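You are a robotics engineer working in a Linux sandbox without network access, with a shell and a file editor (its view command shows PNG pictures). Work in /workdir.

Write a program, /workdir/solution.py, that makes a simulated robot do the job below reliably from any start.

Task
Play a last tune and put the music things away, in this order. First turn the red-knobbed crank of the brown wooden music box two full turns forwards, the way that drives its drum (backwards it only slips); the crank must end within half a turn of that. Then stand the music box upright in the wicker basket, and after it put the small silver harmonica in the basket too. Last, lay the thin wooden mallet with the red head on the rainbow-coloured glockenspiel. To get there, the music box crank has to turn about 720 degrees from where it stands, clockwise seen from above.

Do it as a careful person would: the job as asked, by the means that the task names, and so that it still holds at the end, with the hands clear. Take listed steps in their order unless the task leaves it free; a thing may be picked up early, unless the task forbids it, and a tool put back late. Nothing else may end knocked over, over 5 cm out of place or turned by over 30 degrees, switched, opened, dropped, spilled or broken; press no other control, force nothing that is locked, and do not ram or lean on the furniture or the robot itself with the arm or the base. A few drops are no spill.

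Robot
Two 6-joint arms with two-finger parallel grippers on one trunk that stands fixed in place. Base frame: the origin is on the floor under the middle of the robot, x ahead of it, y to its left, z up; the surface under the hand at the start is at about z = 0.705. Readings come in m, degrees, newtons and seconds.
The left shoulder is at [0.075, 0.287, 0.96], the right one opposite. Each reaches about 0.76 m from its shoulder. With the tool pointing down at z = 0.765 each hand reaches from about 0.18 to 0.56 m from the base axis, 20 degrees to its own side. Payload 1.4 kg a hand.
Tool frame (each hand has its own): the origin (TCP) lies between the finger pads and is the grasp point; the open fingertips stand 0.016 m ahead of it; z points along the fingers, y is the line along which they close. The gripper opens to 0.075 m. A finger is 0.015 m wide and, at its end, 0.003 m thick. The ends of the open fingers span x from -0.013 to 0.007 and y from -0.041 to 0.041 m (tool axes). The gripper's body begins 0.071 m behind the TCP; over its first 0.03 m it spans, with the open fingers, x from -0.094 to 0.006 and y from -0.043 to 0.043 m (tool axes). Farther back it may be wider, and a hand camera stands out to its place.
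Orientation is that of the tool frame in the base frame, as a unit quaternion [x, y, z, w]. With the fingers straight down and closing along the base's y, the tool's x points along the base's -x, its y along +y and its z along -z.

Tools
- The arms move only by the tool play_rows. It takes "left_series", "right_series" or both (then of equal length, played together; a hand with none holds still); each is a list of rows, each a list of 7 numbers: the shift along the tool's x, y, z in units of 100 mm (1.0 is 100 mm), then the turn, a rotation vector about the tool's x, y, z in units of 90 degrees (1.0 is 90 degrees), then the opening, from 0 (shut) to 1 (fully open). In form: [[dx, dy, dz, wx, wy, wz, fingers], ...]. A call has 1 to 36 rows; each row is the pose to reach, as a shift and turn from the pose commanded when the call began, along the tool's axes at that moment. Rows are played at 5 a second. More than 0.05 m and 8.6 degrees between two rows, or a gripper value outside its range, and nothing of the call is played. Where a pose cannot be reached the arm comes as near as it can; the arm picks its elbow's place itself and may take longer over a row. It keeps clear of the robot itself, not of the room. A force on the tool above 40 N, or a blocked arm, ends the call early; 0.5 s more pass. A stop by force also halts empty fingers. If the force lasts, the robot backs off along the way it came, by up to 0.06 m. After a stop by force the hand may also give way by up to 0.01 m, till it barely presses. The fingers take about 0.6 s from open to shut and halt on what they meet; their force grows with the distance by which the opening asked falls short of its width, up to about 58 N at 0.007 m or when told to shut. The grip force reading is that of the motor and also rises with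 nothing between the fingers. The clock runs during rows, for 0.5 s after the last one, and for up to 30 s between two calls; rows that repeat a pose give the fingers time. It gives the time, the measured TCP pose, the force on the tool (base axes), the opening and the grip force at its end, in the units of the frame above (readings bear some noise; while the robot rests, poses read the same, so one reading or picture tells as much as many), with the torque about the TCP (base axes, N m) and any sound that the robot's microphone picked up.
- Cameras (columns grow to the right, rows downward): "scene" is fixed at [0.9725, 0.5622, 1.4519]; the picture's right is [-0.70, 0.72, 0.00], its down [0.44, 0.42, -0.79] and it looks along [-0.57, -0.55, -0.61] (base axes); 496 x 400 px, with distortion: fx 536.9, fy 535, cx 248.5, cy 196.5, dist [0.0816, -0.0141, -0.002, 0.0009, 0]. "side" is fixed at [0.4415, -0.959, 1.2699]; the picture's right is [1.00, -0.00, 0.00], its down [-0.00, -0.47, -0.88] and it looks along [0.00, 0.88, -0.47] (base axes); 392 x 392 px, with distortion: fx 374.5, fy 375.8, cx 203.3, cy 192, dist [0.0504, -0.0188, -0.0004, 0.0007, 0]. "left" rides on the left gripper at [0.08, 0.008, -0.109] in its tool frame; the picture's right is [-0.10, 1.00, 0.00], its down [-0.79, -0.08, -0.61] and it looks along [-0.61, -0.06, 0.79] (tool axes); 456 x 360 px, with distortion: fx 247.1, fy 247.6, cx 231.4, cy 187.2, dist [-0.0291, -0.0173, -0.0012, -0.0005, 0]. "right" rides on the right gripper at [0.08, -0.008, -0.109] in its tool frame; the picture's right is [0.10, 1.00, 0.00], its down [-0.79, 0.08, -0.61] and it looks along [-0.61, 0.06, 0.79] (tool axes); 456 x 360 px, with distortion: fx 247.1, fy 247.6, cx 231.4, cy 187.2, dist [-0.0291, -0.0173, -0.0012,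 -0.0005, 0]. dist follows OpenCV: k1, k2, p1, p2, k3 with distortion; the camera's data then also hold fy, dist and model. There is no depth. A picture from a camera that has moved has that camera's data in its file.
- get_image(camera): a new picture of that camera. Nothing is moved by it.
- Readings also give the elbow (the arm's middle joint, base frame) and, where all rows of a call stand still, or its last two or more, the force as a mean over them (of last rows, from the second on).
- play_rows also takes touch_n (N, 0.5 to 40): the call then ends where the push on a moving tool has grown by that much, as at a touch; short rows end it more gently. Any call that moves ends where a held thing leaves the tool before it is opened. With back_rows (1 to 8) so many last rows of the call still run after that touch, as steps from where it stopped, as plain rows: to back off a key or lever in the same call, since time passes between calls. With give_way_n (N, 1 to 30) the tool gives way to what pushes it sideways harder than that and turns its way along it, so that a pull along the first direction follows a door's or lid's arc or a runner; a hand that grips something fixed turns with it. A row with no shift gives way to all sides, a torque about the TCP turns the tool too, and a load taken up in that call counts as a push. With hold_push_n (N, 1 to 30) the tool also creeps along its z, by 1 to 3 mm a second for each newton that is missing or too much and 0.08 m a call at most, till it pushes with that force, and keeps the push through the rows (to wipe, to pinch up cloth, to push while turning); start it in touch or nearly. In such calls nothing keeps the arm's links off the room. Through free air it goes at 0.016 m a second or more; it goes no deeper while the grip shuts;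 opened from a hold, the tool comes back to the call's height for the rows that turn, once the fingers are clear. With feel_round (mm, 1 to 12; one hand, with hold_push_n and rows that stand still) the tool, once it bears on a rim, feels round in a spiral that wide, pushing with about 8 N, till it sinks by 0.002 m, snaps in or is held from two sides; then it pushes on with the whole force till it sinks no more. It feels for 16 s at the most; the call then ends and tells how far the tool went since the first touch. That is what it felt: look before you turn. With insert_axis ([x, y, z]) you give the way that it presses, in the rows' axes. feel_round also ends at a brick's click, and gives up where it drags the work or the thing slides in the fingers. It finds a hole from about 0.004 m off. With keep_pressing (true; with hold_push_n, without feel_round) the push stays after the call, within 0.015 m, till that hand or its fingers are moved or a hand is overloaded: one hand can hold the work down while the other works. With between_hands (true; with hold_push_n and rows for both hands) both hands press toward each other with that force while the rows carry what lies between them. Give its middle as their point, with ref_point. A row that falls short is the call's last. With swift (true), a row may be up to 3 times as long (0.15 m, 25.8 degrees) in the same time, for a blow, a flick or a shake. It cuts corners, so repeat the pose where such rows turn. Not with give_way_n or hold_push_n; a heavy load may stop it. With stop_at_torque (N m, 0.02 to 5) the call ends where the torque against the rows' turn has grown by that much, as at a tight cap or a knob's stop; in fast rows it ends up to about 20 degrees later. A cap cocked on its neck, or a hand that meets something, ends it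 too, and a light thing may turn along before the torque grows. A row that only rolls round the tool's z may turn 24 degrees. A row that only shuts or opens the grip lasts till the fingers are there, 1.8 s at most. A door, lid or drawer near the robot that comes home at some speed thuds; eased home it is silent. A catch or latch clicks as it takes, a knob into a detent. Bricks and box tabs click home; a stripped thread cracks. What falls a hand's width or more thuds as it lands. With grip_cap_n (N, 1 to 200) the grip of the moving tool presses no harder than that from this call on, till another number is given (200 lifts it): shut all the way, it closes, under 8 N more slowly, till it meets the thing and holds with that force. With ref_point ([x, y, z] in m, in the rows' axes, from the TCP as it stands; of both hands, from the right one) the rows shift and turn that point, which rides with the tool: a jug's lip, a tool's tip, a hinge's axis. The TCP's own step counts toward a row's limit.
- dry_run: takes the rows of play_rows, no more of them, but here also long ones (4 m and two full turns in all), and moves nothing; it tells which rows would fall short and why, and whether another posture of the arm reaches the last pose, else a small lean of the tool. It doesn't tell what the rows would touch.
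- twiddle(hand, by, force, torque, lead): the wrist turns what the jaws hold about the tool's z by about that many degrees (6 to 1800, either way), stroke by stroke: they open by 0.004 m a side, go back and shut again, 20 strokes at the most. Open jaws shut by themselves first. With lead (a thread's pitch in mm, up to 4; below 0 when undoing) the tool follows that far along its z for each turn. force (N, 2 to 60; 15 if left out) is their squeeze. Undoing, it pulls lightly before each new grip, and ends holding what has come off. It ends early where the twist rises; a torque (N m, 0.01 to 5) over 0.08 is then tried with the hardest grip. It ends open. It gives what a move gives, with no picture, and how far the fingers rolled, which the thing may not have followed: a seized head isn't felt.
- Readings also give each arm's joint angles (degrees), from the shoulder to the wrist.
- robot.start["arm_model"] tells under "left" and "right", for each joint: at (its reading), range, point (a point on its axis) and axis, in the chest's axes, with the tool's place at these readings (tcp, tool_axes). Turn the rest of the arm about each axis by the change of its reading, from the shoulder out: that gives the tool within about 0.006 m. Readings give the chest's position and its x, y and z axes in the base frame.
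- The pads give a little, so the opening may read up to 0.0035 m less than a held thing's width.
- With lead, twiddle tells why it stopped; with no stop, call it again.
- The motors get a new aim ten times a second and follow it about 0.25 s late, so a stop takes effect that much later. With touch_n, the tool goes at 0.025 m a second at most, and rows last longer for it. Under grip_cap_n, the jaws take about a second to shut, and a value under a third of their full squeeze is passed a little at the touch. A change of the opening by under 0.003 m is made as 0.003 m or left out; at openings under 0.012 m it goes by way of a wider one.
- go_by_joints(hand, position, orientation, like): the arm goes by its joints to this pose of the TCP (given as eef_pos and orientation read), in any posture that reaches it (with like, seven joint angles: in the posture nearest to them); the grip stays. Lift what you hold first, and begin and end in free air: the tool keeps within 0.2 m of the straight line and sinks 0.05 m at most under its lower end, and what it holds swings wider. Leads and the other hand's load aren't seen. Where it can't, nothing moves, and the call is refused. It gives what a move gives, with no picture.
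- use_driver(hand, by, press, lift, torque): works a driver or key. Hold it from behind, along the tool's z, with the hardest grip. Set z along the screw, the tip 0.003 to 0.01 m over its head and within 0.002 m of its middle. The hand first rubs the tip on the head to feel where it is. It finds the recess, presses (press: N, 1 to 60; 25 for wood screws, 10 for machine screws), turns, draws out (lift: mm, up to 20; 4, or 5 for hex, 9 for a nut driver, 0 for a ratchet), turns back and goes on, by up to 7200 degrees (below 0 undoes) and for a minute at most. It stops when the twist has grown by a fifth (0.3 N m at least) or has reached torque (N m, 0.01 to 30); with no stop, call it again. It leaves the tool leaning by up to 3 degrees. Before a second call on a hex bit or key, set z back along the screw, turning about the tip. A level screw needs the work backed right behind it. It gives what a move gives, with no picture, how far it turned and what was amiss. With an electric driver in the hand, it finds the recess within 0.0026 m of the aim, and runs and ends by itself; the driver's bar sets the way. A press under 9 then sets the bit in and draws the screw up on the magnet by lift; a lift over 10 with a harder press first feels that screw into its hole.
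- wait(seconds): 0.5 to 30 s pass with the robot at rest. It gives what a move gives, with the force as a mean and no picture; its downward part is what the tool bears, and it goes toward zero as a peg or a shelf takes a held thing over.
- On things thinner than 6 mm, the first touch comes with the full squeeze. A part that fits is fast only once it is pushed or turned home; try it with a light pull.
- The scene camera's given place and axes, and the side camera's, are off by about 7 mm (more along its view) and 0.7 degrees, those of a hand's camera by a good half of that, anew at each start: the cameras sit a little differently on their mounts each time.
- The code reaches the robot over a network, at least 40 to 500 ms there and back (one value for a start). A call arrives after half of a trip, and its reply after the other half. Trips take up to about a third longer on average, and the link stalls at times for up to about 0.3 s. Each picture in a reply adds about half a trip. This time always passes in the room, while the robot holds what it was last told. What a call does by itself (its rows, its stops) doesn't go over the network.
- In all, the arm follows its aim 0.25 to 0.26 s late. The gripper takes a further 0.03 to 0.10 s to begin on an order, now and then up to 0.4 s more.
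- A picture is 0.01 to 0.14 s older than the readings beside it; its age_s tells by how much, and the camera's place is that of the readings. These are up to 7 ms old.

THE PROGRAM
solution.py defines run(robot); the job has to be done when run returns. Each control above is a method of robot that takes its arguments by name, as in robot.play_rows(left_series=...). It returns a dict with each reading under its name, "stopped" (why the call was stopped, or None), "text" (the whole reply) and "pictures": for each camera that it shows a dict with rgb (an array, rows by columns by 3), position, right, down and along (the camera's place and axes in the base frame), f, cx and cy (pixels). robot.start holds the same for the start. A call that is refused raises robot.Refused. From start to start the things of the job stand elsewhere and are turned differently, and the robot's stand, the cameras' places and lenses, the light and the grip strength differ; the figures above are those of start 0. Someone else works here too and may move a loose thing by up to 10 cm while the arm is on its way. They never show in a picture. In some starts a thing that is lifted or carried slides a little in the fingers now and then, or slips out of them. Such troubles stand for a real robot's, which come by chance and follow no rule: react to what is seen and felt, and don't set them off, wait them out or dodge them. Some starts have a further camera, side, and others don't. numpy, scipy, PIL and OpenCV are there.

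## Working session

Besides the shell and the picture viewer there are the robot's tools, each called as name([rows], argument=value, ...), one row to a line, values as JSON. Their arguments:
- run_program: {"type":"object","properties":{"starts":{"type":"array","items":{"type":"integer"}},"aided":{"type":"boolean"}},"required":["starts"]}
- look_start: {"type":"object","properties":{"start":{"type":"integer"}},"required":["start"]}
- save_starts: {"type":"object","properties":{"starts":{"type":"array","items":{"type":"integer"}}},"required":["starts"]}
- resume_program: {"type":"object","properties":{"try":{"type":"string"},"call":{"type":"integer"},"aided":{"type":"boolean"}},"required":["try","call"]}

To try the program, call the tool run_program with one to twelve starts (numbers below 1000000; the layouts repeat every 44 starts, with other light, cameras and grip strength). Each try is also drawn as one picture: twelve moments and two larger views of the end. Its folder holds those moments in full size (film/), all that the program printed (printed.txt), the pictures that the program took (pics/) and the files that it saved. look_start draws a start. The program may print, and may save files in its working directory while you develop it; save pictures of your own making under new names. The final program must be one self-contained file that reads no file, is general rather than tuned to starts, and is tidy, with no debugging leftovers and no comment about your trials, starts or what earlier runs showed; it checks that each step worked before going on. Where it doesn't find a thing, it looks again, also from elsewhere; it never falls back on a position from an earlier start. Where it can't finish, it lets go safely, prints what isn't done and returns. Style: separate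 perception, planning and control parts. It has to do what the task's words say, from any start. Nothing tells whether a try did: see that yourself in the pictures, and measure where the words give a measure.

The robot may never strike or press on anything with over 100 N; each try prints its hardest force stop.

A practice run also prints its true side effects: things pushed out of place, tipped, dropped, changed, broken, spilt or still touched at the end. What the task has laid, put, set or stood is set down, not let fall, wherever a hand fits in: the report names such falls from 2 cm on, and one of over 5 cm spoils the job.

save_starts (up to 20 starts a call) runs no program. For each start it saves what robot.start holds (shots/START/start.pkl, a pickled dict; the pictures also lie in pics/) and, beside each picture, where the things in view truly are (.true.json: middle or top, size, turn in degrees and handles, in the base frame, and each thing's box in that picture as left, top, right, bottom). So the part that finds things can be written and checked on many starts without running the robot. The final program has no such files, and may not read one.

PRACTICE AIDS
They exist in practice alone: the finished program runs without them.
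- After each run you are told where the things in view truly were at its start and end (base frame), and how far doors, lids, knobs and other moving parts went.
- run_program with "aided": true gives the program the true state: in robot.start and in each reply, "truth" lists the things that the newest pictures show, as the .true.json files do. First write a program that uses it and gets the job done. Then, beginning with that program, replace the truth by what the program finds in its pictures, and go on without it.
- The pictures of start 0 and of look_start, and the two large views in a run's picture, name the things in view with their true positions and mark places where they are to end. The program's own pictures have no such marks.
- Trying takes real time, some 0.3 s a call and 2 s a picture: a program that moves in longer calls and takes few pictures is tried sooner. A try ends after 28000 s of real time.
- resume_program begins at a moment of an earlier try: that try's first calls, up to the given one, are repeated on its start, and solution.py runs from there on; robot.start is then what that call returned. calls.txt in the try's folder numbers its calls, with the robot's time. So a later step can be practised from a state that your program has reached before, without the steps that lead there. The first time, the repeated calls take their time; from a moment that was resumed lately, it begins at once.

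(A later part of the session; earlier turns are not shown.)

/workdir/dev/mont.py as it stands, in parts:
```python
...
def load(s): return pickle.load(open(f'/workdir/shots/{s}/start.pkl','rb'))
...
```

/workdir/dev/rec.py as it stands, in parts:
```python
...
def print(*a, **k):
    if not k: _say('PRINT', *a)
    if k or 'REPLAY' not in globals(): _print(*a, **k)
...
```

```bash
cd /workdir; cat dev/src/40_vision.py; cat dev/rec.py; ls runs runs/010* | head -60
```

```text
def typical(colour):
    """The features of a colour: red and blue against green, brightness and roughness."""
    hue, saturation, brightness, roughness = COLOURS[colour][0]
    return np.array([saturation * np.cos(hue * DEG), saturation * np.sin(hue * DEG), brightness, roughness])


class View:
    """An undistorted picture, with each pixel's colour ratios, brightness and roughness."""

    def __init__(self, camera, picture):
        self.camera = camera
        self.focus = np.array([picture["f"], picture.get("fy", picture["f"])])
        self.centre = np.array([picture["cx"], picture["cy"]])
        self.given = from_axes([picture["right"], picture["down"], picture["along"]], picture["position"])
        lens = np.vstack([np.c_[np.diag(self.focus), self.centre], Z])
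        height, width = picture["rgb"].shape[:2]
        columns, rows = cv2.initUndistortRectifyMap(lens, np.array(picture.get("dist", np.zeros(5))), None, lens,
                                                    (width, height), cv2.CV_32FC1)
        self.rgb = cv2.remap(picture["rgb"].astype(np.float32), columns, rows, cv2.INTER_CUBIC,
                             borderMode=cv2.BORDER_REPLICATE).clip(0, 255)
        self.free = ((columns > 1) & (rows > 1) & (columns < width - 2) & (rows < height - 2)).astype(np.float32)
        smooth = cv2.GaussianBlur(self.rgb, (0, 0), 0.7)
        red, green, blue = cv2.split(np.log(smooth + 5))
        grey = np.log(smooth.mean(2) + 10)
        rough = cv2.magnitude(cv2.Sobel(grey, cv2.CV_32F, 1, 0), cv2.Sobel(grey, cv2.CV_32F, 0, 1)) / 8
        for operation, size in ((cv2.MORPH_CLOSE, 7), (cv2.MORPH_OPEN, 11)):
            rough = cv2.morphologyEx(rough, operation, cv2.getStructuringElement(cv2.MORPH_ELLIPSE, (size, size)))
        self.features = cv2.merge([red - green, blue - green, 0.3 * green, 0.3 * np.log(rough + 0.02)])
        self.table = self._table_features()
        self.maps = {}

    def _table_features(self):
        """The typical features of the smooth part of the work area, or None if little of it is in view."""
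        pixels = np.stack(grid(np.arange(2, self.free.shape[1], 5), np.arange(2, self.free.shape[0], 5)), -1)
        rays = np.c_[(pixels - self.centre) / self.focus, np.ones(len(pixels))] @ self.given[:3, :3].T
        eye = self.given[:3, 3]
        x, y, _ = (eye + rays * (TABLE - eye[2]) / np.minimum(rays[:, 2:], -1e-3)).T
        found = sample(self.features, pixels)[(x > 0.28) & (x < 0.8) & (np.abs(y) < 0.55)]
        found = found[found[:, 1] < -0.2]
        return np.median(found[found[:, 3] <= np.median(found[:, 3])], 0) if len(found) > 200 else None

    def likeness(self, colour):
        """How well each pixel matches a colour, from 0 to 1."""
        if colour not in self.maps:
            self.maps[colour] = self._stands_out(colour) if colour == "stick" else self._within(colour)
        return self.maps[colour]

    def _within(self, colour):
        red, blue, brightness, roughness = cv2.split((self.features - self.table + typical("table")).astype(np.float32))
        middle, half = COLOURS[colour]
        hue = np.degrees(wrap(np.arctan2(blue, red) - middle[0] * DEG))
        misses = (hue, np.hypot(red, blue) - middle[1], brightness - middle[2], roughness - middle[3])
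        return np.min([np.clip(0.5 + (width - np.abs(miss)) / edge, 0, 1) if width < 180 else np.ones_like(miss)
                       for miss, width, edge in zip(misses, half, (5, 0.1, 0.1, 0.1))], 0)

    def _stands_out(self, colour):
        """For a colour close to the table's: how far each pixel leans its way from those around it."""
        lean = cv2.convertScaleAbs(np.clip((self.features - self.table) @ unit(typical(colour) - typical("table"))
                                           * 400 + 128, 0, 255))
        return np.clip((lean.astype(np.float32) - cv2.medianBlur(lean, 31)) / 24, 0, 1)

    def project(self, frame, points):
        """Pixels of points in a frame that is given in the camera's axes; far outside if behind the camera."""
        seen = carry(frame, points)
        return seen[..., :2] / np.maximum(seen[..., 2:], 0.005) * self.focus + self.centre

    def hull(self, frame, corners):
        """The corners on the outline of a convex solid, in order, and their pixels."""
        pixels = self.project(frame, corners)
        order = cv2.convexHull(pixels.astype(np.float32), returnPoints=False)[:, 0]
        return corners[order], pixels[order]

    def without(self, frame, solids, margin):
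        """This view with the given convex solids, and a margin of pixels around them, left out."""
        cover = np.zeros_like(self.free)
        for corners in solids:
            ahead = corners[carry(frame, corners)[:, 2] > 0.02]
            if len(ahead) > 2:
                cv2.fillConvexPoly(cover, np.round(self.hull(frame, ahead)[1]).astype(np.int32), 1)
        rest = copy.copy(self)
        rest.free = self.free * (1 - cv2.dilate(cover, np.ones((2 * margin + 1,) * 2)))
        return rest


def sample(image, pixels, border=cv2.BORDER_REPLICATE):
    flat = np.atleast_3d(pixels.T).T.astype(np.float32)
    values = cv2.remap(image, flat[..., 0], flat[..., 1], cv2.INTER_LINEAR, borderMode=border)
    return values.reshape(pixels.shape[:-1] + image.shape[2:])


def outline(view, parts, frame, ground):
    """Points on the visible edges of a model, their outward normals in the picture and the change of
    features to expect across them. Later parts cover earlier ones."""
    hulls = [view.hull(frame, corners) for _, corners in parts]
    sides = [np.roll(pixels, -1, 0) - pixels for _, pixels in hulls]
    normals = [unit(side[:, ::-1] * [1, -1]) for side in sides]
    points, across, owner = [], [], []
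    for i, (corners, _) in enumerate(hulls):
        lengths = np.linalg.norm(sides[i], axis=1).clip(1e-6, 900)
        ends = np.cumsum(lengths)
        along = np.arange(1.5, ends[-1], 3)
        side = np.searchsorted(ends, along)
        back = ((ends[side] - along) / lengths[side])[:, None]
        points.append(corners[side] * back + np.roll(corners, -1, 0)[side] * (1 - back))
        across.append(normals[i][side])
        owner.append(np.full(len(side), i + 1))
    points, across, owner = np.vstack(points), np.vstack(across), np.concatenate(owner)
    if not len(points):
        return points, across, np.zeros((0, 4)), 0.0
    pixels = view.project(frame, points)

    def part_at(places):
        found = np.zeros(len(places), int)
        for i, ((_, corners), normal) in enumerate(zip(hulls, normals)):
            found[(places @ normal.T <= (corners * normal).sum(1)).all(1)] = i + 1
        return found

    colours = np.array([typical(colour) for colour in [ground] + [colour for colour, _ in parts]])
    outside = part_at(pixels + 2 * across)
    change = colours[outside] - colours[owner]
    edge = (part_at(pixels - across) <= owner) & (outside < owner) & change.any(1)
    shown = edge & (sample(view.free, pixels, cv2.BORDER_CONSTANT) > 0.99)
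    return points[shown], across[shown], unit(change[shown]), shown.sum() / max(edge.sum(), 1)


def seek_edges(view, pixels, across, change, reach):
    """How far along its normal each expected edge lies, and how strong it is."""
    steps = np.arange(-reach - 3, reach + 3.1, 0.5)
    lines = pixels[:, None] + steps[:, None] * across[:, None]
    aside = across[:, None, ::-1] * [1, -1]
    features, rgb = (sum(sample(image, lines + k * aside) for k in (-1, 0, 1)) / 3
                     for image in (view.features, view.rgb))
    rise = 2 * ndimage.gaussian_filter1d((features * change[:, None]).sum(-1), 2, axis=1, order=1)
    rise *= sample(view.free, lines, cv2.BORDER_CONSTANT)
    rows = np.arange(len(pixels))
    best = (rise * np.exp(-0.5 * (steps / (reach + 1)) ** 2))[:, 6:-6].argmax(1) + 6
    step = rgb[rows, best + 5] - rgb[rows, best - 5]
    sharp = ndimage.gaussian_filter1d((rgb * step[:, None]).sum(-1), 1.5, axis=1, order=1)
    near = best[:, None] + np.arange(-4, 5)
    weights = sharp[rows[:, None], near]
    weights = np.clip(weights - 0.5 * weights.max(1, keepdims=True), 1e-9, None)
    return (weights * steps[near]).sum(1) / weights.sum(1), rise[rows, best]


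@dataclass
class Fit:
    """A model laid over a picture."""
    frame: np.ndarray
    information: np.ndarray
    pull: np.ndarray
    quality: float
    share: float
    count: int


def fit_outline(view, shape, frame, expected, doubt, reaches, ground="table"):
    """Move a model from a first frame until its edges lie on the picture's, seeking them within so many
    pixels. It is held to an expected frame with the given covariance."""
    prior = np.linalg.inv(doubt)
    for reach in reaches:
        points, across, change, share = outline(view, shape.parts, frame, ground)
        if len(points) < 12:
            return None
        pixels = view.project(frame, points)
        offset, strength = seek_edges(view, pixels, across, change, reach)
        wanted = (pixels * across).sum(1) + offset
        for _ in range(4):
            seen = carry(frame, points)
            miss = wanted - (view.project(frame, points) * across).sum(1)
            slope = across * view.focus / seen[:, 2:]
            slope = np.c_[slope, -(slope * seen[:, :2]).sum(1) / seen[:, 2]] @ frame[:3, :3]
            slope = np.c_[slope, np.cross(points, slope)]
            spread = max(reach / 4, shape.blur)
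            weight = np.clip(strength / shape.contrast / 1.6, 0, 1) ** 2 / (1 + (miss / spread) ** 2) ** 2
            weight *= min(1, 60 / len(points)) / spread ** 2
            information, pull = slope.T @ (slope * weight[:, None]), slope.T @ (weight * miss)
            step = np.linalg.solve(information + prior, pull - prior @ to_twist(inverse(expected) @ frame))
            frame = frame @ from_twist(step)
    matched = (np.abs(miss) < 1.2 * shape.blur) & (strength > shape.contrast)
    facing = np.round(np.arctan2(across[:, 1], across[:, 0]) / (np.pi / 4)).astype(int) % 8
    quality = np.average(matched, weights=np.bincount(facing)[facing] ** -0.5)
    return Fit(frame, information, pull - information @ step, quality, share, len(points))


def probes(shape):
    """Sample points of a shape seen from above: (colour, points on top) for each visible part,
    and points on a ring around it at the height of its nearest part."""
    step, half = 0.001, 250
    tops = np.array([corners[:, 2].max() for _, corners in shape.parts])
    labels = np.zeros((2 * half, 2 * half), np.uint8)
    for i in np.argsort(tops, kind="stable"):
        pixels = np.round(shape.parts[i][1][:, 1::-1] / step + half).astype(np.int32)
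        cv2.fillConvexPoly(labels, cv2.convexHull(pixels), int(i) + 1)

    def spread(mask, count):
        cells = np.argwhere(mask)
        chosen, distance = [], np.linalg.norm(cells - cells.mean(0), axis=1)
        for _ in range(count):
            chosen.append(cells[distance.argmax()])
            distance = np.minimum(distance, np.linalg.norm(cells - chosen[-1], axis=1))
        return np.array(chosen)

    inside = []
    for i, (colour, _) in enumerate(shape.parts):
        depth = ndimage.distance_transform_edt(labels == i + 1) * step
        if depth.max() > 0.002:
            cells = spread(depth >= min(shape.cell, 0.6 * depth.max()), int(np.clip(np.sqrt((depth > 0).sum()) / 3, 6, 30)))
            inside.append((colour, np.c_[(cells - half) * step, np.full(len(cells), tops[i] - 0.003)]))
    gap, nearest = ndimage.distance_transform_edt(labels == 0, return_indices=True)
    cells = spread(np.abs(gap * step - 1.6 * shape.cell) < step, 32)
    return inside, np.c_[(cells - half) * step, tops[labels[tuple(nearest[:, cells[:, 0], cells[:, 1]])] - 1] - 0.003]


class Pattern:
    """Scores how well a picture's colours agree with a shape: its own on top, and others around it."""
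    AREA = ((0.14, 1.0), (-0.72, 0.72))

    def __init__(self, shape):
        self.cell = shape.cell
        self.inside, self.ring = probes(shape)
        self.colours = sorted({colour for colour, _ in self.inside})

    @staticmethod
    def _agreement(view, frame, colours, points):
        pixels = view.project(frame, points)
        likeness = np.max([sample(view.likeness(colour), pixels) for colour in colours], 0)
        return (likeness - 0.15) * sample(view.free, pixels, cv2.BORDER_CONSTANT)

    def _covered(self, view, frame, points):
        """A place counts as covered by the thing only if it looks so both at its top and at its foot."""
        return np.minimum(*(self._agreement(view, frame, self.colours, points * [1, 1, k]) for k in (1, 0.1)))

    def score(self, view, frame):
        on_top = [self._agreement(view, frame, [colour], points).mean(-1) for colour, points in self.inside]
        return np.mean(on_top, 0) - self._covered(view, frame, self.ring).mean(-1)

    def shown(self, view, frame):
        """The share of the shape that the picture can show."""
        return np.mean([sample(view.free, view.project(frame, points), cv2.BORDER_CONSTANT).mean()
                        for _, points in self.inside])

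    def search(self, view, camera, floor, count):
        """The best scoring level frames on a floor at the given height."""
        radius = np.linalg.norm(self.ring[:, :2], axis=1).max()
        pad = int(radius / self.cell) + 2
        xs, ys = (np.arange(low - pad * self.cell, high + pad * self.cell, self.cell) for low, high in self.AREA)
        frame = inverse(camera) @ shift(floor * Z)

        def plane(height):
            return vector(xs[:, None], ys, height)

        layers = [(self._agreement(view, frame, [colour], plane(points[0, 2])) / len(points) / len(self.inside), points)
                  for colour, points in self.inside]
        layers += [(self._covered(view, frame, plane(height)) / -len(self.ring), self.ring[self.ring[:, 2] == height])
                   for height in np.unique(self.ring[:, 2])]
        yaws = np.linspace(0, 2 * np.pi, int(4 * radius / self.cell), endpoint=False)
        rows, columns = len(xs) - 2 * pad, len(ys) - 2 * pad
        scores = np.zeros((len(yaws), rows, columns), np.float32)
        for total, spin in zip(scores, turn(Z, yaws)):
            for layer, points in layers:
                for i, j in np.round(carry(spin, points)[:, :2] / self.cell).astype(int) + pad:
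                    total += layer[i:i + rows, j:j + columns]
        found, near = [], int(0.4 * radius / self.cell)
        while len(found) < count and scores.max() > 0.15:
            k, i, j = np.unravel_index(scores.argmax(), scores.shape)
            found.append(level(xs[i + pad], ys[j + pad], floor, yaws[k]))
            alike = np.abs(wrap(yaws - yaws[k])) < 30 * DEG
            scores[alike, max(i - near, 0):i + near + 1, max(j - near, 0):j + near + 1] = 0
        return found


# ---- development only ----
import pickle, time, sys, traceback
_OUT = open('trace.txt', 'w') if 'REPLAY' not in globals() else sys.stdout
_TN = {BOX:'music box',BASKET:'wicker basket',HARMONICA:'harmonica',MALLET:'glockenspiel mallet',GLOCKENSPIEL:'toy glockenspiel'}
class _Rec:
    def __init__(s, r): s.r, s.start, s.Refused, s.log, s.truth = r, r.start, r.Refused, [], {}
    def __getattr__(s, k):
        def f(**a):
            try: o = getattr(s.r, k)(**a)
            except s.r.Refused as e: s.log.append((k, a, str(e))); raise
            s.log.append((k, a, o))
            for t in o.get('truth', []): s.truth[t['name']] = t
            return o
        return f
_R = None
def _say(*a): print('%3d' % len(_R.log), *a, file=_OUT, flush=True)
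def _f(F): return '(%.3f %.3f %.3f %.0f)' % (*F[:3, 3], yaw_of(F) / DEG)
def _hook(cls, name, show):
    g = getattr(cls, name)
    def h(self, *a, **k):
        t = time.process_time()
        o = g(self, *a, **k); m = show(self, o, *a, **k); t = time.process_time() - t
        if m: _say(name, m, '[%.0fs]' % t if t > 3 and cls is not Job else '')
        return o
    setattr(cls, name, h)
def _way(n, w): return 'None' if not w else '%s %s g%s%s cost %.1f %s' % (n, w.side, [i for i, g in enumerate(GRIPS[n]) if g is w.grip], '' if w.approach is None or np.allclose(w.approach, w.grip.frame) else '*', w.cost, _f(w.goal))
_M = []
def _m(self, o, b, v, n, rough): _M.append('%s%s %.2f/%.1f' % (v.camera[:2], '' if rough else '!', *o))
def _loc(self, o, n, views, **k):
    t = _R.truth.get(_TN[n]); m = ' '.join(_M[:len(views)]) + (' +%d' % (len(_M) - len(views)) if len(_M) > len(views) else ''); _M.clear()
    if n not in self.belief.anchors: return n + ' unknown'
    F = self.frame(n); return '%s %s %s %s %s' % (n[:5], 'ok' if o else 'UNSEEN', _f(F), m, 'true (%.3f %.3f %.0f)' % (*t['centre'][:2], t['yaw']) if t else '')
_hook(World, '_match', _m); _hook(World, 'locate', _loc)
_hook(World, 'read_crank', lambda s, o, *a: '%s %s true %s' % (o, s.crank is not None and round(s.crank / DEG), _R.truth.get('music box crank', {}).get('now')))
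_hook(Mover, 'transfer', lambda s, o, n, t: _way(n, o)); _hook(Mover, 'basket_aid', lambda s, o, *a: _way(BASKET, o))
_hook(Winder, 'stroke', lambda s, o, *a: o and '%s %.0f..%.0f flip %.0f' % (o.side, o.cranks[0] / DEG, o.cranks[-1] / DEG, o.flip))
_hook(Rig, 'fingers', lambda s, o, side, w, **k: '%s ask %.4f got %.4f' % (side, w, o))
def _fol(s, o, side, path, stride=.04):
    T = s.world.arms[side].pose(np.asarray(path)[-1]); N = s.world.tool(side); r = _R.log[-1][2]
    return '%s to %s lean %.0f off %s F %s w %.4f' % (side[0], _f(T), 180 - tilt_of(T) / DEG, ((N - T)[:3, 3] * 1000).round().astype(int).tolist(), np.round(r[side + '_wrist_force']).astype(int).tolist(), r[side + '_gripper_width'])
_hook(Rig, 'follow', _fol)
_print = print
def print(*a, **k):
    if not k: _say('PRINT', *a)
    if k or 'REPLAY' not in globals(): _print(*a, **k)
_run = run
def run(robot):
    global _R
    _R = _Rec(robot)
    try: _run(_R)
    finally:
        if 'REPLAY' not in globals(): pickle.dump((robot.start, _R.log), open('log.pkl', 'wb')); _say('cpu %.0f' % time.process_time())
runs:
004_start0
005_start1
005_start13
005_start5
006_start0
007_start0
008_start0
009_start1
009_start20
009_start24
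009_start28
009_start37
009_start9
010_start11
010_start17
010_start28

runs/010_start11:
calls.txt
film
film.png
log.pkl
pics
printed.txt
solution.py
trace.txt

runs/010_start17:
calls.txt
film
film.png
log.pkl
pics
printed.txt
solution.py
trace.txt

runs/010_start28:
calls.txt
film
film.png
log.pkl
pics
printed.txt
solution.py
trace.txt
```

```bash
cd /workdir; cat > dev/show.py <<'E'
import sys,pickle,numpy as np
from scipy.spatial.transform import Rotation as R
run,a,b=sys.argv[1],int(sys.argv[2]),int(sys.argv[3])
st,log=pickle.load(open(f'/workdir/runs/{run}/log.pkl','rb'))
prev=st
np.set_printoptions(precision=3,suppress=True,linewidth=200)
for i,(k,ar,o) in enumerate(log,1):
    if a<=i<=b and k!='get_image':
        if isinstance(o,str): print(i,'REFUSED',o); continue
        s='left' if 'left_series' in ar else 'right'
        rows=np.array(ar[s+'_series']); P=np.array(prev[s+'_eef_pos']); Q=R.from_quat(prev[s+'_orientation'])
        want=P+Q.apply(rows[-1,:3]*.1); got=np.array(o[s+'_eef_pos'])
        wq=Q*R.from_rotvec(rows[-1,3:6]*np.pi/2)
        print(i,s[0],len(rows),'t%.1f'%o['time'],'got',got,'miss',((got-want)*1000).round(),'ang %.1f'%np.degrees((wq.inv()*R.from_quat(o[s+'_orientation'])).magnitude()),'J',o[s+'_joint angles'],'F',o[s+'_wrist_force'],'w',o[s+'_gripper_width'])
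        t=o['text'].split('\n')[0]
        if len(sys.argv)>4: print('    ',t[:int(sys.argv[4])])
    if not isinstance(o,str) and 'left_eef_pos' in o: prev=o
E
python dev/show.py 010_start28 45 60 300; python dev/show.py 010_start28 86 95 300
```

```text
48 r 13 t107.4 got [ 0.198 -0.556  0.997] miss [-0.  0. -3.] ang 0.7 J [-62.8, 14.8, 0.0, 84.2, 81.9, 87.9, -0.4] F [-0.9, 3.5, -2.9] w 0.0745
     time: 107.4
49 l 29 t113.9 got [ 0.356 -0.142  0.874] miss [ 6.  6. -6.] ang 0.5 J [57.9, 60.5, 0.0, 37.1, 75.1, 80.7, -90.4] F [5.8, -8.8, 0.3] w 0.0521
     time: 113.9
51 l 8 t116.9 got [ 0.354 -0.166  0.837] miss [-1. -6. 13.] ang 0.8 J [59.3, 75.9, 0.0, 15.0, 82.3, 80.2, -90.3] F [0.0, 0.3, 1.1] w 0.0521
     time: 116.9
53 l 11 t120.2 got [ 0.354 -0.161  0.781] miss [-2. -1.  2.] ang 0.4 J [58.9, 74.6, 0.0, 30.3, 70.6, 79.7, -90.9] F [4.3, -7.3, 2.9] w 0.0521
     time: 120.2
55 l 3 t121.8 got [ 0.352 -0.162  0.78 ] miss [ 4. -3. 11.] ang 1.5 J [59.1, 75.8, 0.0, 27.9, 72.1, 79.8, -90.4] F [-1.9, 3.3, 3.8] w 0.0521
     time: 121.8
56 l 3 t123.3 got [ 0.352 -0.161  0.78 ] miss [-0.  2.  0.] ang 0.7 J [59.1, 76.1, 0.0, 27.2, 72.8, 79.8, -90.1] F [3.9, -5.7, 5.0] w 0.03
     time: 123.3
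57 l 11 t126.1 got [ 0.344 -0.152  0.923] miss [ -6.   6. -46.] ang 6.1 J [59.4, 56.5, 0.0, 33.9, 78.2, 79.9, -90.0] F [2.2, -2.7, -4.9] w 0.0296
     time: 126.1
58 l 6 t128.2 got [ 0.343 -0.151  0.952] miss [ 0. -0.  4.] ang 0.7 J [59.5, 54.7, 0.0, 31.1, 80.7, 80.1, -89.9] F [-0.2, 2.0, -5.3] w 0.0296
     time: 128.2
59 l 30 t134.9 got [0.525 0.307 0.948] miss [ 2. -3.  6.] ang 2.5 J [-3.4, 46.4, 0.0, 46.0, 79.2, 94.2, 48.0] F [-1.7, -0.6, -3.4] w 0.0296
     time: 134.9
87 l 2 t170.4 got [0.269 0.078 0.725] miss [ 1. -0.  1.] ang 0.3 J [51.0, 38.9, 0.0, 117.4, 23.2, 89.7, -32.9] F [0.5, 0.7, 1.9] w 0.0536
     time: 170.4
88 l 3 t171.9 got [0.269 0.078 0.725] miss [-0.  0. -0.] ang 0.2 J [51.0, 38.9, 0.0, 117.4, 23.2, 89.7, -32.6] F [0.0, -0.4, 2.3] w 0.0274
     time: 171.9
89 l 10 t174.6 got [0.267 0.08  0.89 ] miss [-4.  5. -9.] ang 1.3 J [51.1, 16.9, 0.0, 105.9, 56.5, 89.5, -32.6] F [1.3, -0.4, -2.4] w 0.0274
     time: 174.6
91 l 16 t178.2 got [0.54  0.155 0.897] miss [-29. -34.   9.] ang 7.0 J [19.1, 69.0, 0.0, 14.8, 87.5, 90.5, -25.1] F [-0.2, -0.8, -0.8] w 0.0274
     time: 178.2
92 l 7 t180.3 got [0.563 0.184 0.904] miss [-2. -1. -1.] ang 0.3 J [15.0, 61.6, 0.0, 28.1, 76.4, 89.9, -23.9] F [-11.7, 1.7, -4.2] w 0.0274
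     time: 180.3
```

```bash
cd /workdir; cut -c1-150 runs/010_start11/trace.txt | grep -v "locate \(baske\|glock\|malle\|harmo\) ok" | head -150
```

```text
  0 locate music ok (0.455 -0.198 0.705 55) sc! 0.72/1.0 ri 0.80/1.0 le 0.00/0.0 si 0.86/1.0 +24  
  4 locate music ok (0.454 -0.199 0.705 55) sc 0.72/1.0 si 0.86/1.0 le 0.00/0.0 ri 0.76/1.0 true (0.454 -0.204 55) 
  4 read_crank True 1 true -0.0 
  4 stroke right 1..-153 flip 0 
  5 follow l to (0.200 0.560 1.000 -120) lean 0 off [1, -1, -2] F [-1, -2, -1] w 0.0749 
  6 follow r to (0.473 -0.151 0.886 -124) lean 0 off [1, 0, 0] F [-6, -2, -1] w 0.0316 
  7 locate music ok (0.452 -0.200 0.705 55) ri 0.89/0.6 true (0.454 -0.204 55) 
  7 read_crank True 2 true -0.0 
  8 follow r to (0.472 -0.152 0.819 -123) lean 0 off [-2, 1, 0] F [1, 0, 1] w 0.0316 
  9 locate music ok (0.444 -0.106 0.705 54) ri 0.00/0.6 +2 true (0.448 -0.112 54) 
  9 PRINT Trying again: the music box is not where it was.
 10 follow r to (0.470 -0.151 0.887 -123) lean 0 off [0, -1, -1] F [0, -1, -2] w 0.0316 
 10 stroke right 2..-141 flip 0 
 11 follow r to (0.464 -0.058 0.886 -124) lean 3 off [0, 2, 2] F [-8, -5, -1] w 0.0316 
 12 locate music ok (0.443 -0.106 0.705 53) ri 0.83/0.6 true (0.448 -0.112 54) 
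 12 read_crank True -14 true 13.8 
 12 read_crank True -14 true 13.8 
 12 PRINT Trying again: the knob is not where it was.
 12 stroke right -14..-139 flip 0 
 13 follow r to (0.469 -0.063 0.886 -141) lean 4 off [-1, -4, -8] F [8, 5, 0] w 0.0316 
 14 locate music ok (0.444 -0.107 0.705 53) ri 0.83/0.7 true (0.448 -0.112 54) 
 14 read_crank True -15 true 13.8 
 15 follow r to (0.469 -0.064 0.819 -142) lean 0 off [1, 1, 3] F [-4, -2, -2] w 0.0316 
 16 locate music ok (0.443 -0.107 0.705 53) ri 0.86/0.6 true (0.448 -0.112 54) 
 17 follow r to (0.456 -0.099 0.819 102) lean 0 off [2, -2, 6] F [-5, 0, 0] w 0.0316 
 18 follow r to (0.458 -0.101 0.887 102) lean 1 off [1, 0, -2] F [2, 1, -2] w 0.0316 
 19 locate music ok (0.443 -0.110 0.705 54) ri 0.80/1.0 true (0.448 -0.112 54) 
 19 read_crank True -121 true 117.9 
 19 stroke right -121..-311 flip 3 
 20 follow r to (0.467 -0.119 0.887 -67) lean 0 off [0, 2, 1] F [-4, -3, -1] w 0.0316 
 21 locate music ok (0.441 -0.108 0.705 54) ri 0.83/1.0 true (0.448 -0.112 54) 
 21 read_crank True -120 true 117.9 
 22 follow r to (0.466 -0.117 0.819 -66) lean 0 off [0, 0, 0] F [-1, 0, 1] w 0.0316 
 23 locate music ok (0.440 -0.109 0.705 54) ri 0.76/0.8 true (0.448 -0.112 54) 
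 24 follow r to (0.433 -0.039 0.819 110) lean 1 off [-1, 0, -1] F [1, 2, 0] w 0.0316 
 25 follow r to (0.432 -0.040 0.887 110) lean 0 off [0, 1, 1] F [3, 1, -2] w 0.0316 
 26 locate music ok (0.442 -0.110 0.705 53) ri 0.64/0.7 +2 true (0.448 -0.112 54) 
 26 read_crank True -285 true 288.1 
 26 stroke right -285..-500 flip 0 
 27 follow r to (0.436 -0.063 0.887 -52) lean 0 off [0, 1, 1] F [2, 1, 0] w 0.0316 
 28 locate music ok (0.440 -0.109 0.705 54) ri 0.92/0.9 true (0.448 -0.112 54) 
 28 read_crank True -286 true 288.1 
 29 follow r to (0.435 -0.061 0.819 -52) lean 0 off [-1, -1, 0] F [0, 0, 1] w 0.0316 
 30 locate music ok (0.440 -0.108 0.705 54) ri 0.90/0.8 true (0.448 -0.112 54) 
 31 follow r to (0.452 -0.100 0.819 102) lean 0 off [1, 0, 0] F [-5, -1, 0] w 0.0316 
 32 follow r to (0.454 -0.100 0.887 102) lean 1 off [0, 0, -4] F [0, 0, -2] w 0.0316 
 33 locate music ok (0.441 -0.110 0.705 54) ri 0.81/1.0 true (0.448 -0.112 54) 
 33 read_crank True -489 true 486.5 
 33 stroke right -489..-673 flip 3 
 34 follow r to (0.459 -0.121 0.887 -75) lean 0 off [-1, 0, 3] F [-3, -2, -1] w 0.0316 
 35 locate music ok (0.440 -0.109 0.705 54) ri 0.85/1.0 true (0.448 -0.112 54) 
 35 read_crank True -487 true 486.5 
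 36 follow r to (0.460 -0.119 0.819 -73) lean 0 off [2, 1, 1] F [0, -1, 1] w 0.0316 
 37 locate music ok (0.440 -0.109 0.705 54) ri 0.76/0.9 true (0.448 -0.112 54) 
 38 follow r to (0.434 -0.039 0.819 108) lean 1 off [1, -3, -3] F [0, 0, -2] w 0.0316 
 39 follow r to (0.434 -0.042 0.887 108) lean 1 off [0, -1, 1] F [1, 1, -2] w 0.0316 
 40 locate music ok (0.441 -0.110 0.705 53) ri 0.67/0.8 +2 true (0.448 -0.112 54) 
 40 read_crank True -650 true 651.0 
 40 stroke right -650..-736 flip 0 
 41 follow r to (0.436 -0.062 0.887 -56) lean 1 off [0, 5, 0] F [-5, -5, 0] w 0.0316 
 42 locate music ok (0.440 -0.109 0.705 54) ri 0.90/0.8 true (0.448 -0.112 54) 
 42 read_crank True -649 true 651.0 
 43 follow r to (0.435 -0.061 0.819 -56) lean 0 off [0, -2, 1] F [-2, 0, 2] w 0.0316 
 44 locate music ok (0.440 -0.109 0.705 53) ri 0.90/0.8 true (0.448 -0.112 54) 
 45 follow r to (0.463 -0.063 0.819 -134) lean 0 off [-5, -1, -4] F [-4, -3, -1] w 0.0316 
 46 follow r to (0.458 -0.064 0.887 -134) lean 1 off [2, 1, 0] F [1, 0, -1] w 0.0316 
 47 locate music ok (0.441 -0.108 0.705 53) ri 0.83/0.7 true (0.448 -0.112 54) 
 47 read_crank True -706 true 706.0 
 50 locate music ok (0.442 -0.108 0.705 53) sc 0.00/0.0 si 0.83/1.0 ri 0.84/0.7 true (0.448 -0.112 54) 
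 50 read_crank True -706 true 706.0 
 50 basket_aid None 
 50 transfer music box left g[4] cost 1.1 (0.452 0.184 0.712 109) 
 51 follow r to (0.200 -0.560 1.000 120) lean 0 off [-1, 0, 5] F [2, -4, 2] w 0.0749 
 52 follow l to (0.446 -0.080 0.892 52) lean 13 off [0, -2, 4] F [-4, 5, -1] w 0.0519 
 53 locate music ok (0.440 -0.113 0.706 53) le 0.78/1.0 true (0.448 -0.112 54) 
 54 follow l to (0.447 -0.082 0.819 53) lean 10 off [-2, 4, -3] F [-5, 6, 1] w 0.0519 
 55 locate music ok (0.440 -0.114 0.706 54) le 0.61/0.9 +2 true (0.448 -0.112 54) 
 56 follow l to (0.447 -0.084 0.784 53) lean 10 off [2, -4, 4] F [-5, 6, 2] w 0.0519 
 57 locate music UNSEEN (0.441 -0.115 0.706 54) le 0.51/0.8 +2 true (0.448 -0.112 54) 
 59 locate music ok (0.441 -0.115 0.706 54) le 0.52/0.8 sc 0.00/0.0 si 0.81/0.7 +12 true (0.448 -0.112 54) 
 60 follow l to (0.448 -0.085 0.785 53) lean 10 off [1, -1, 2] F [7, -8, 1] w 0.0519 
 61 follow l to (0.448 -0.085 0.785 53) lean 10 off [1, 1, 3] F [2, -2, 0] w 0.0519 
 62 fingers left ask 0.0000 got 0.0296 
 63 follow l to (0.444 -0.080 0.958 52) lean 19 off [-6, 5, -21] F [-1, 2, -5] w 0.0296 
 64 locate music ok (0.442 -0.114 0.864 54) le 0.60/0.7 true (0.442 -0.107 54) 
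 65 follow l to (0.433 0.207 0.948 109) lean 10 off [3, -3, -4] F [6, -2, -1] w 0.0296 
 68 locate music ok (0.455 0.178 0.869 109) sc 0.72/0.4 si 0.00/0.0 le 0.53/0.7 true (0.460 0.180 108) 
 69 follow l to (0.434 0.205 0.947 108) lean 10 off [0, 0, -2] F [0, 1, -5] w 0.0296 
 70 follow l to (0.434 0.205 0.819 108) lean 10 off [0, -3, 1] F [0, 1, -2] w 0.0296 
 74 follow l to (0.434 0.205 0.778 108) lean 10 off [2, 0, 11] F [-1, 0, 4] w 0.0296 
 75 fingers left ask 0.0456 got 0.0456 
 76 follow l to (0.435 0.205 0.888 108) lean 10 off [4, -1, -2] F [-1, 0, -2] w 0.0456 
 79 locate music ok (0.455 0.183 0.713 109) sc 0.69/0.9 si 0.00/0.0 le 0.76/0.9 true (0.460 0.183 108) 
 82 locate music ok (0.455 0.183 0.713 108) sc 0.68/0.9 si 0.00/0.0 le 0.80/0.9 true (0.460 0.183 108) 
 82 basket_aid None 
 82 transfer harmonica left g[6] cost 0.6 (0.590 0.195 0.713 34) 
 83 follow l to (0.274 -0.038 0.887 112) lean 0 off [-1, 0, 0] F [-3, 5, 0] w 0.0538 
 85 follow l to (0.274 -0.038 0.761 112) lean 0 off [0, -1, 0] F [-1, 0, 2] w 0.0538 
 87 follow l to (0.274 -0.038 0.726 111) lean 0 off [-1, 4, -1] F [-4, 4, 2] w 0.0538 
 89 follow l to (0.274 -0.038 0.726 111) lean 0 off [1, -4, 0] F [-1, 0, -2] w 0.0538 
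 90 follow l to (0.274 -0.038 0.726 111) lean 0 off [0, 1, -1] F [2, -4, -3] w 0.0538 
 91 fingers left ask 0.0000 got 0.0273 
 92 PRINT Trying again: the left arm was stopped: stopped in row 9 (left hand): the held thing left the tool; the commanded pose is now the measured o
 92 PRINT Trying again: the harmonica left the fingers.
 93 fingers left ask 0.0160 got 0.0160 
 96 locate music ok (0.455 0.183 0.713 108) sc 0.67/1.0 si 0.00/0.0 le 0.00/0.0 +15 true (0.460 0.183 108) 
 96 basket_aid None 
 96 transfer harmonica left g[6] cost 0.6 (0.590 0.195 0.713 34) 
 97 follow l to (0.311 0.010 0.887 98) lean 0 off [2, -1, 0] F [4, -4, 0] w 0.0538 
 99 follow l to (0.312 0.010 0.759 98) lean 0 off [-3, 0, 0] F [1, -1, 2] w 0.0538 
101 follow l to (0.311 0.010 0.724 98) lean 0 off [-1, 2, 0] F [0, -1, 1] w 0.0538 
103 follow l to (0.311 0.011 0.724 98) lean 0 off [1, -2, 1] F [-3, 3, 1] w 0.0538 
104 follow l to (0.311 0.011 0.724 98) lean 0 off [-1, 1, -1] F [1, -3, 0] w 0.0538 
105 fingers left ask 0.0000 got 0.0273 
106 follow l to (0.310 0.013 0.889 98) lean 0 off [0, 0, 0] F [0, 1, -3] w 0.0273 
108 follow l to (0.570 0.184 0.894 -146) lean 12 off [-5, 3, 2] F [-7, 2, -2] w 0.0273 
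111 locate music UNSEEN (0.455 0.183 0.713 108) sc 0.00/0.0 si 0.00/0.0 le 0.00/0.0 true (0.460 0.183 108) 
111 locate harmo UNSEEN (0.586 0.195 0.881 34) sc 0.00/0.0 si 0.00/0.0 le 0.50/0.6 true (0.588 0.196 35) 
112 follow l to (0.565 0.199 0.892 -146) lean 10 off [0, 0, -14] F [-4, 0, -1] w 0.0273 
113 follow l to (0.566 0.199 0.761 -146) lean 4 off [4, -2, 9] F [1, 0, 0] w 0.0273 
117 follow l to (0.566 0.199 0.727 -146) lean 4 off [2, 0, 4] F [-2, 1, 2] w 0.0273 
118 fingers left ask 0.0433 got 0.0433 
119 follow l to (0.566 0.200 0.890 -146) lean 10 off [2, -1, 3] F [-7, 1, -1] w 0.0433 
122 locate music UNSEEN (0.455 0.183 0.713 108) sc 0.00/0.0 si 0.00/0.0 le 0.00/0.0 true (0.460 0.183 108) 
125 locate music UNSEEN (0.455 0.183 0.713 108) sc 0.00/0.0 si 0.00/0.0 le 0.00/0.0 true (0.460 0.183 108) 
125 transfer mallet right g[1] cost 0.0 (0.505 -0.490 0.728 90) 
126 follow l to (0.200 0.560 1.000 -120) lean 0 off [-5, -1, 4] F [3, 4, 2] w 0.0749 
127 follow r to (0.328 -0.422 0.887 131) lean 0 off [-1, 3, -2] F [2, -1, 1] w 0.0402 
129 follow r to (0.327 -0.422 0.756 131) lean 0 off [-2, -1, -2] F [0, -1, 3] w 0.0402 
131 follow r to (0.327 -0.423 0.722 132) lean 0 off [-1, 0, 0] F [-1, 1, 3] w 0.0402 
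133 fingers right ask 0.0000 got 0.0066 
134 follow r to (0.325 -0.424 0.887 132) lean 0 off [-1, -1, 1] F [1, 0, -3] w 0.0066 
136 follow r to (0.506 -0.455 0.887 91) lean 1 off [4, 0, -2] F [-8, 3, -2] w 0.0066 
139 locate music ok (0.455 0.183 0.713 108) sc 0.68/1.0 si 0.00/0.0 ri 0.00/0.0 +12 true (0.460 0.183 108) 
140 follow r to (0.505 -0.455 0.887 91) lean 1 off [-4, 1, -7] F [-1, 2, -2] w 0.0066 
141 follow r to (0.505 -0.455 0.773 91) lean 1 off [4, -4, 11] F [1, 0, 1] w 0.0066 
145 follow r to (0.504 -0.455 0.739 91) lean 1 off [1, 2, 6] F [-3, 0, 4] w 0.0066 
146 fingers right ask 0.0226 got 0.0226 
147 follow r to (0.504 -0.454 0.887 91) lean 1 off [-1, 0, -13] F [3, -2, -1] w 0.0226 
150 locate music ok (0.455 0.183 0.713 108) sc 0.69/1.0 si 0.00/0.0 ri 0.00/0.0 true (0.460 0.183 108) 
151 follow r to (0.200 -0.560 1.000 120) lean 0 off [0, 0, 6] F [1, -3, 1] w 0.0749 
151 cpu 44
```

```bash
cd /workdir; python - <<'E'
import pickle,numpy as np
st,log=pickle.load(open('runs/010_start28/log.pkl','rb'))
for i in (57,91):
    print(log[i-1][2]['text'][:900]); print(np.round(np.array(log[i-1][1]['left_series']),2))
print(st['arm_model']['left']['range'])
E
sed -n 45,62p runs/010_start28/calls.txt | cut -c1-200
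```

```text
time: 126.1
left_eef_pos: [0.3438, -0.1523, 0.9233]
left_orientation: [0.958, 0.253, -0.059, 0.118]
left_wrist_force: [2.2, -2.7, -4.9]
left_wrist_torque: [-0.09, 0.05, -0.06]
left_gripper_width: 0.0296
left_grasp_force: 58.8
left_joint angles: [59.4, 56.5, 0.0, 33.9, 78.2, 79.9, -90.0]
left_elbow: [0.1819, 0.0929, 1.1059]
right_eef_pos: [0.1987, -0.5567, 0.9975]
right_orientation: [0.518, 0.855, 0.019, 0.004]
right_wrist_force: [-0.1, 1.0, -1.1]
right_wrist_torque: [-0.04, 0.03, -0.03]
right_gripper_width: 0.0745
right_grasp_force: 0.1
right_joint angles: [-62.8, 14.7, 0.0, 84.1, 81.9, 87.9, -0.4]
right_elbow: [0.1001, -0.3772, 1.215]
left joints allow a turn about the tool's z of: [20.0, -10.0]
chest position: [0.0001, 0.0001, 0.9601]
chest axes: [[1.0, 0.0, 0.0], [0.0, 1.0, 0.0], [0.0, 0.0, 1.0]]
[[-0.04  0.02 -0.19 -0.01  0.    0.    0.  ]
 [-0.07  0.03 -0.38 -0.02  0.    0.    0.  ]
 [-0.11  0.06 -0.57 -0.04  0.    0.01  0.  ]
 [-0.14  0.07 -0.76 -0.05  0.01  0.01  0.  ]
 [-0.18  0.08 -0.96 -0.05  0.01  0.01  0.  ]
 [-0.21  0.08 -1.13 -0.07  0.01  0.01  0.  ]
 [-0.24  0.06 -1.32 -0.08  0.01  0.02  0.  ]
 [-0.28  0.09 -1.51 -0.1   0.01  0.02  0.  ]
 [-0.31  0.1  -1.67 -0.12  0.01  0.02  0.  ]
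 [-0.34  0.1  -1.86 -0.15  0.01  0.03  0.  ]
 [-0.34  0.1  -1.86 -0.15  0.01  0.03  0.  ]]
time: 178.2
left_eef_pos: [0.5398, 0.1554, 0.8969]
left_orientation: [0.374, 0.924, 0.008, 0.076]
left_wrist_force: [-0.2, -0.8, -0.8]
left_wrist_torque: [0.01, 0.05, -0.04]
left_gripper_width: 0.0274
left_grasp_force: 57.8
left_joint angles: [19.1, 69.0, 0.0, 14.8, 87.5, 90.5, -25.1]
left_elbow: [0.3119, 0.2132, 1.0541]
left hand out of reach, approached as far as the arm can: row 13 (row 13: joint 4 at its end (1 is at the shoulder); short by 0.009 m and 1.0 degrees)
right_eef_pos: [0.1988, -0.557, 0.9987]
right_orientation: [0.517, 0.856, 0.019, 0.006]
right_wrist_force: [-0.4, -0.8, -0.4]
right_wrist_torque: [-0.05, -0.01, -0.01]
right_gripper_width: 0.0745
right_grasp_force: 0.0
right_joint angles: [-62.8, 14.7, 0.0, 83.9, 81.9, 87.8, -0.5]
right_elbow: [0.1001, -0.3772, 1.215]
left joints allow a turn about the tool's z of: [0.0, 0.0]
chest position: [0.0001, 0.0001, 0.9601]
chest 
[[-0.04  0.2   0.04  0.    0.03 -0.03  0.  ]
 [-0.11  0.43  0.    0.    0.03 -0.07  0.  ]
 [-0.17  0.68 -0.03  0.    0.03 -0.1   0.  ]
 [-0.2   0.92 -0.05  0.    0.03 -0.14  0.  ]
 [-0.2   1.17 -0.07  0.    0.03 -0.18  0.  ]
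 [-0.18  1.42 -0.08  0.    0.03 -0.21  0.  ]
 [-0.14  1.67 -0.08  0.    0.03 -0.25  0.  ]
 [-0.09  1.91 -0.08 -0.01  0.01 -0.28  0.  ]
 [ 0.01  2.13 -0.1  -0.03 -0.   -0.32  0.  ]
 [ 0.13  2.33 -0.1  -0.04 -0.02 -0.35  0.  ]
 [ 0.22  2.5  -0.11 -0.06 -0.04 -0.38  0.  ]
 [ 0.37  2.69 -0.1  -0.08 -0.05 -0.42  0.  ]
 [ 0.54  2.87 -0.08 -0.09 -0.06 -0.45  0.  ]
 [ 0.66  3.   -0.16 -0.12 -0.09 -0.48  0.  ]
 [ 0.76  3.12  0.01 -0.12 -0.08 -0.5   0.  ]
 [ 0.76  3.12  0.01 -0.12 -0.08 -0.5   0.  ]]
[[-148.0, 173.0], [-88.0, 118.0], [0.0, 0.0], [2.0, 175.0], [-88.0, 88.0], [2.0, 178.0], [-118.0, 118.0]]
45 99.7 s get_image
46 100.0 s get_image
47 100.3 s get_image
48 107.4 s play_rows
49 113.9 s play_rows
50 114.1 s get_image
51 116.9 s play_rows
52 117.0 s get_image
53 120.2 s play_rows
54 120.3 s get_image
55 121.8 s play_rows
56 123.3 s play_rows
57 126.1 s play_rows
58 128.2 s play_rows
59 134.9 s play_rows
60 135.0 s get_image
61 135.3 s get_image
62 135.6 s get_image
```

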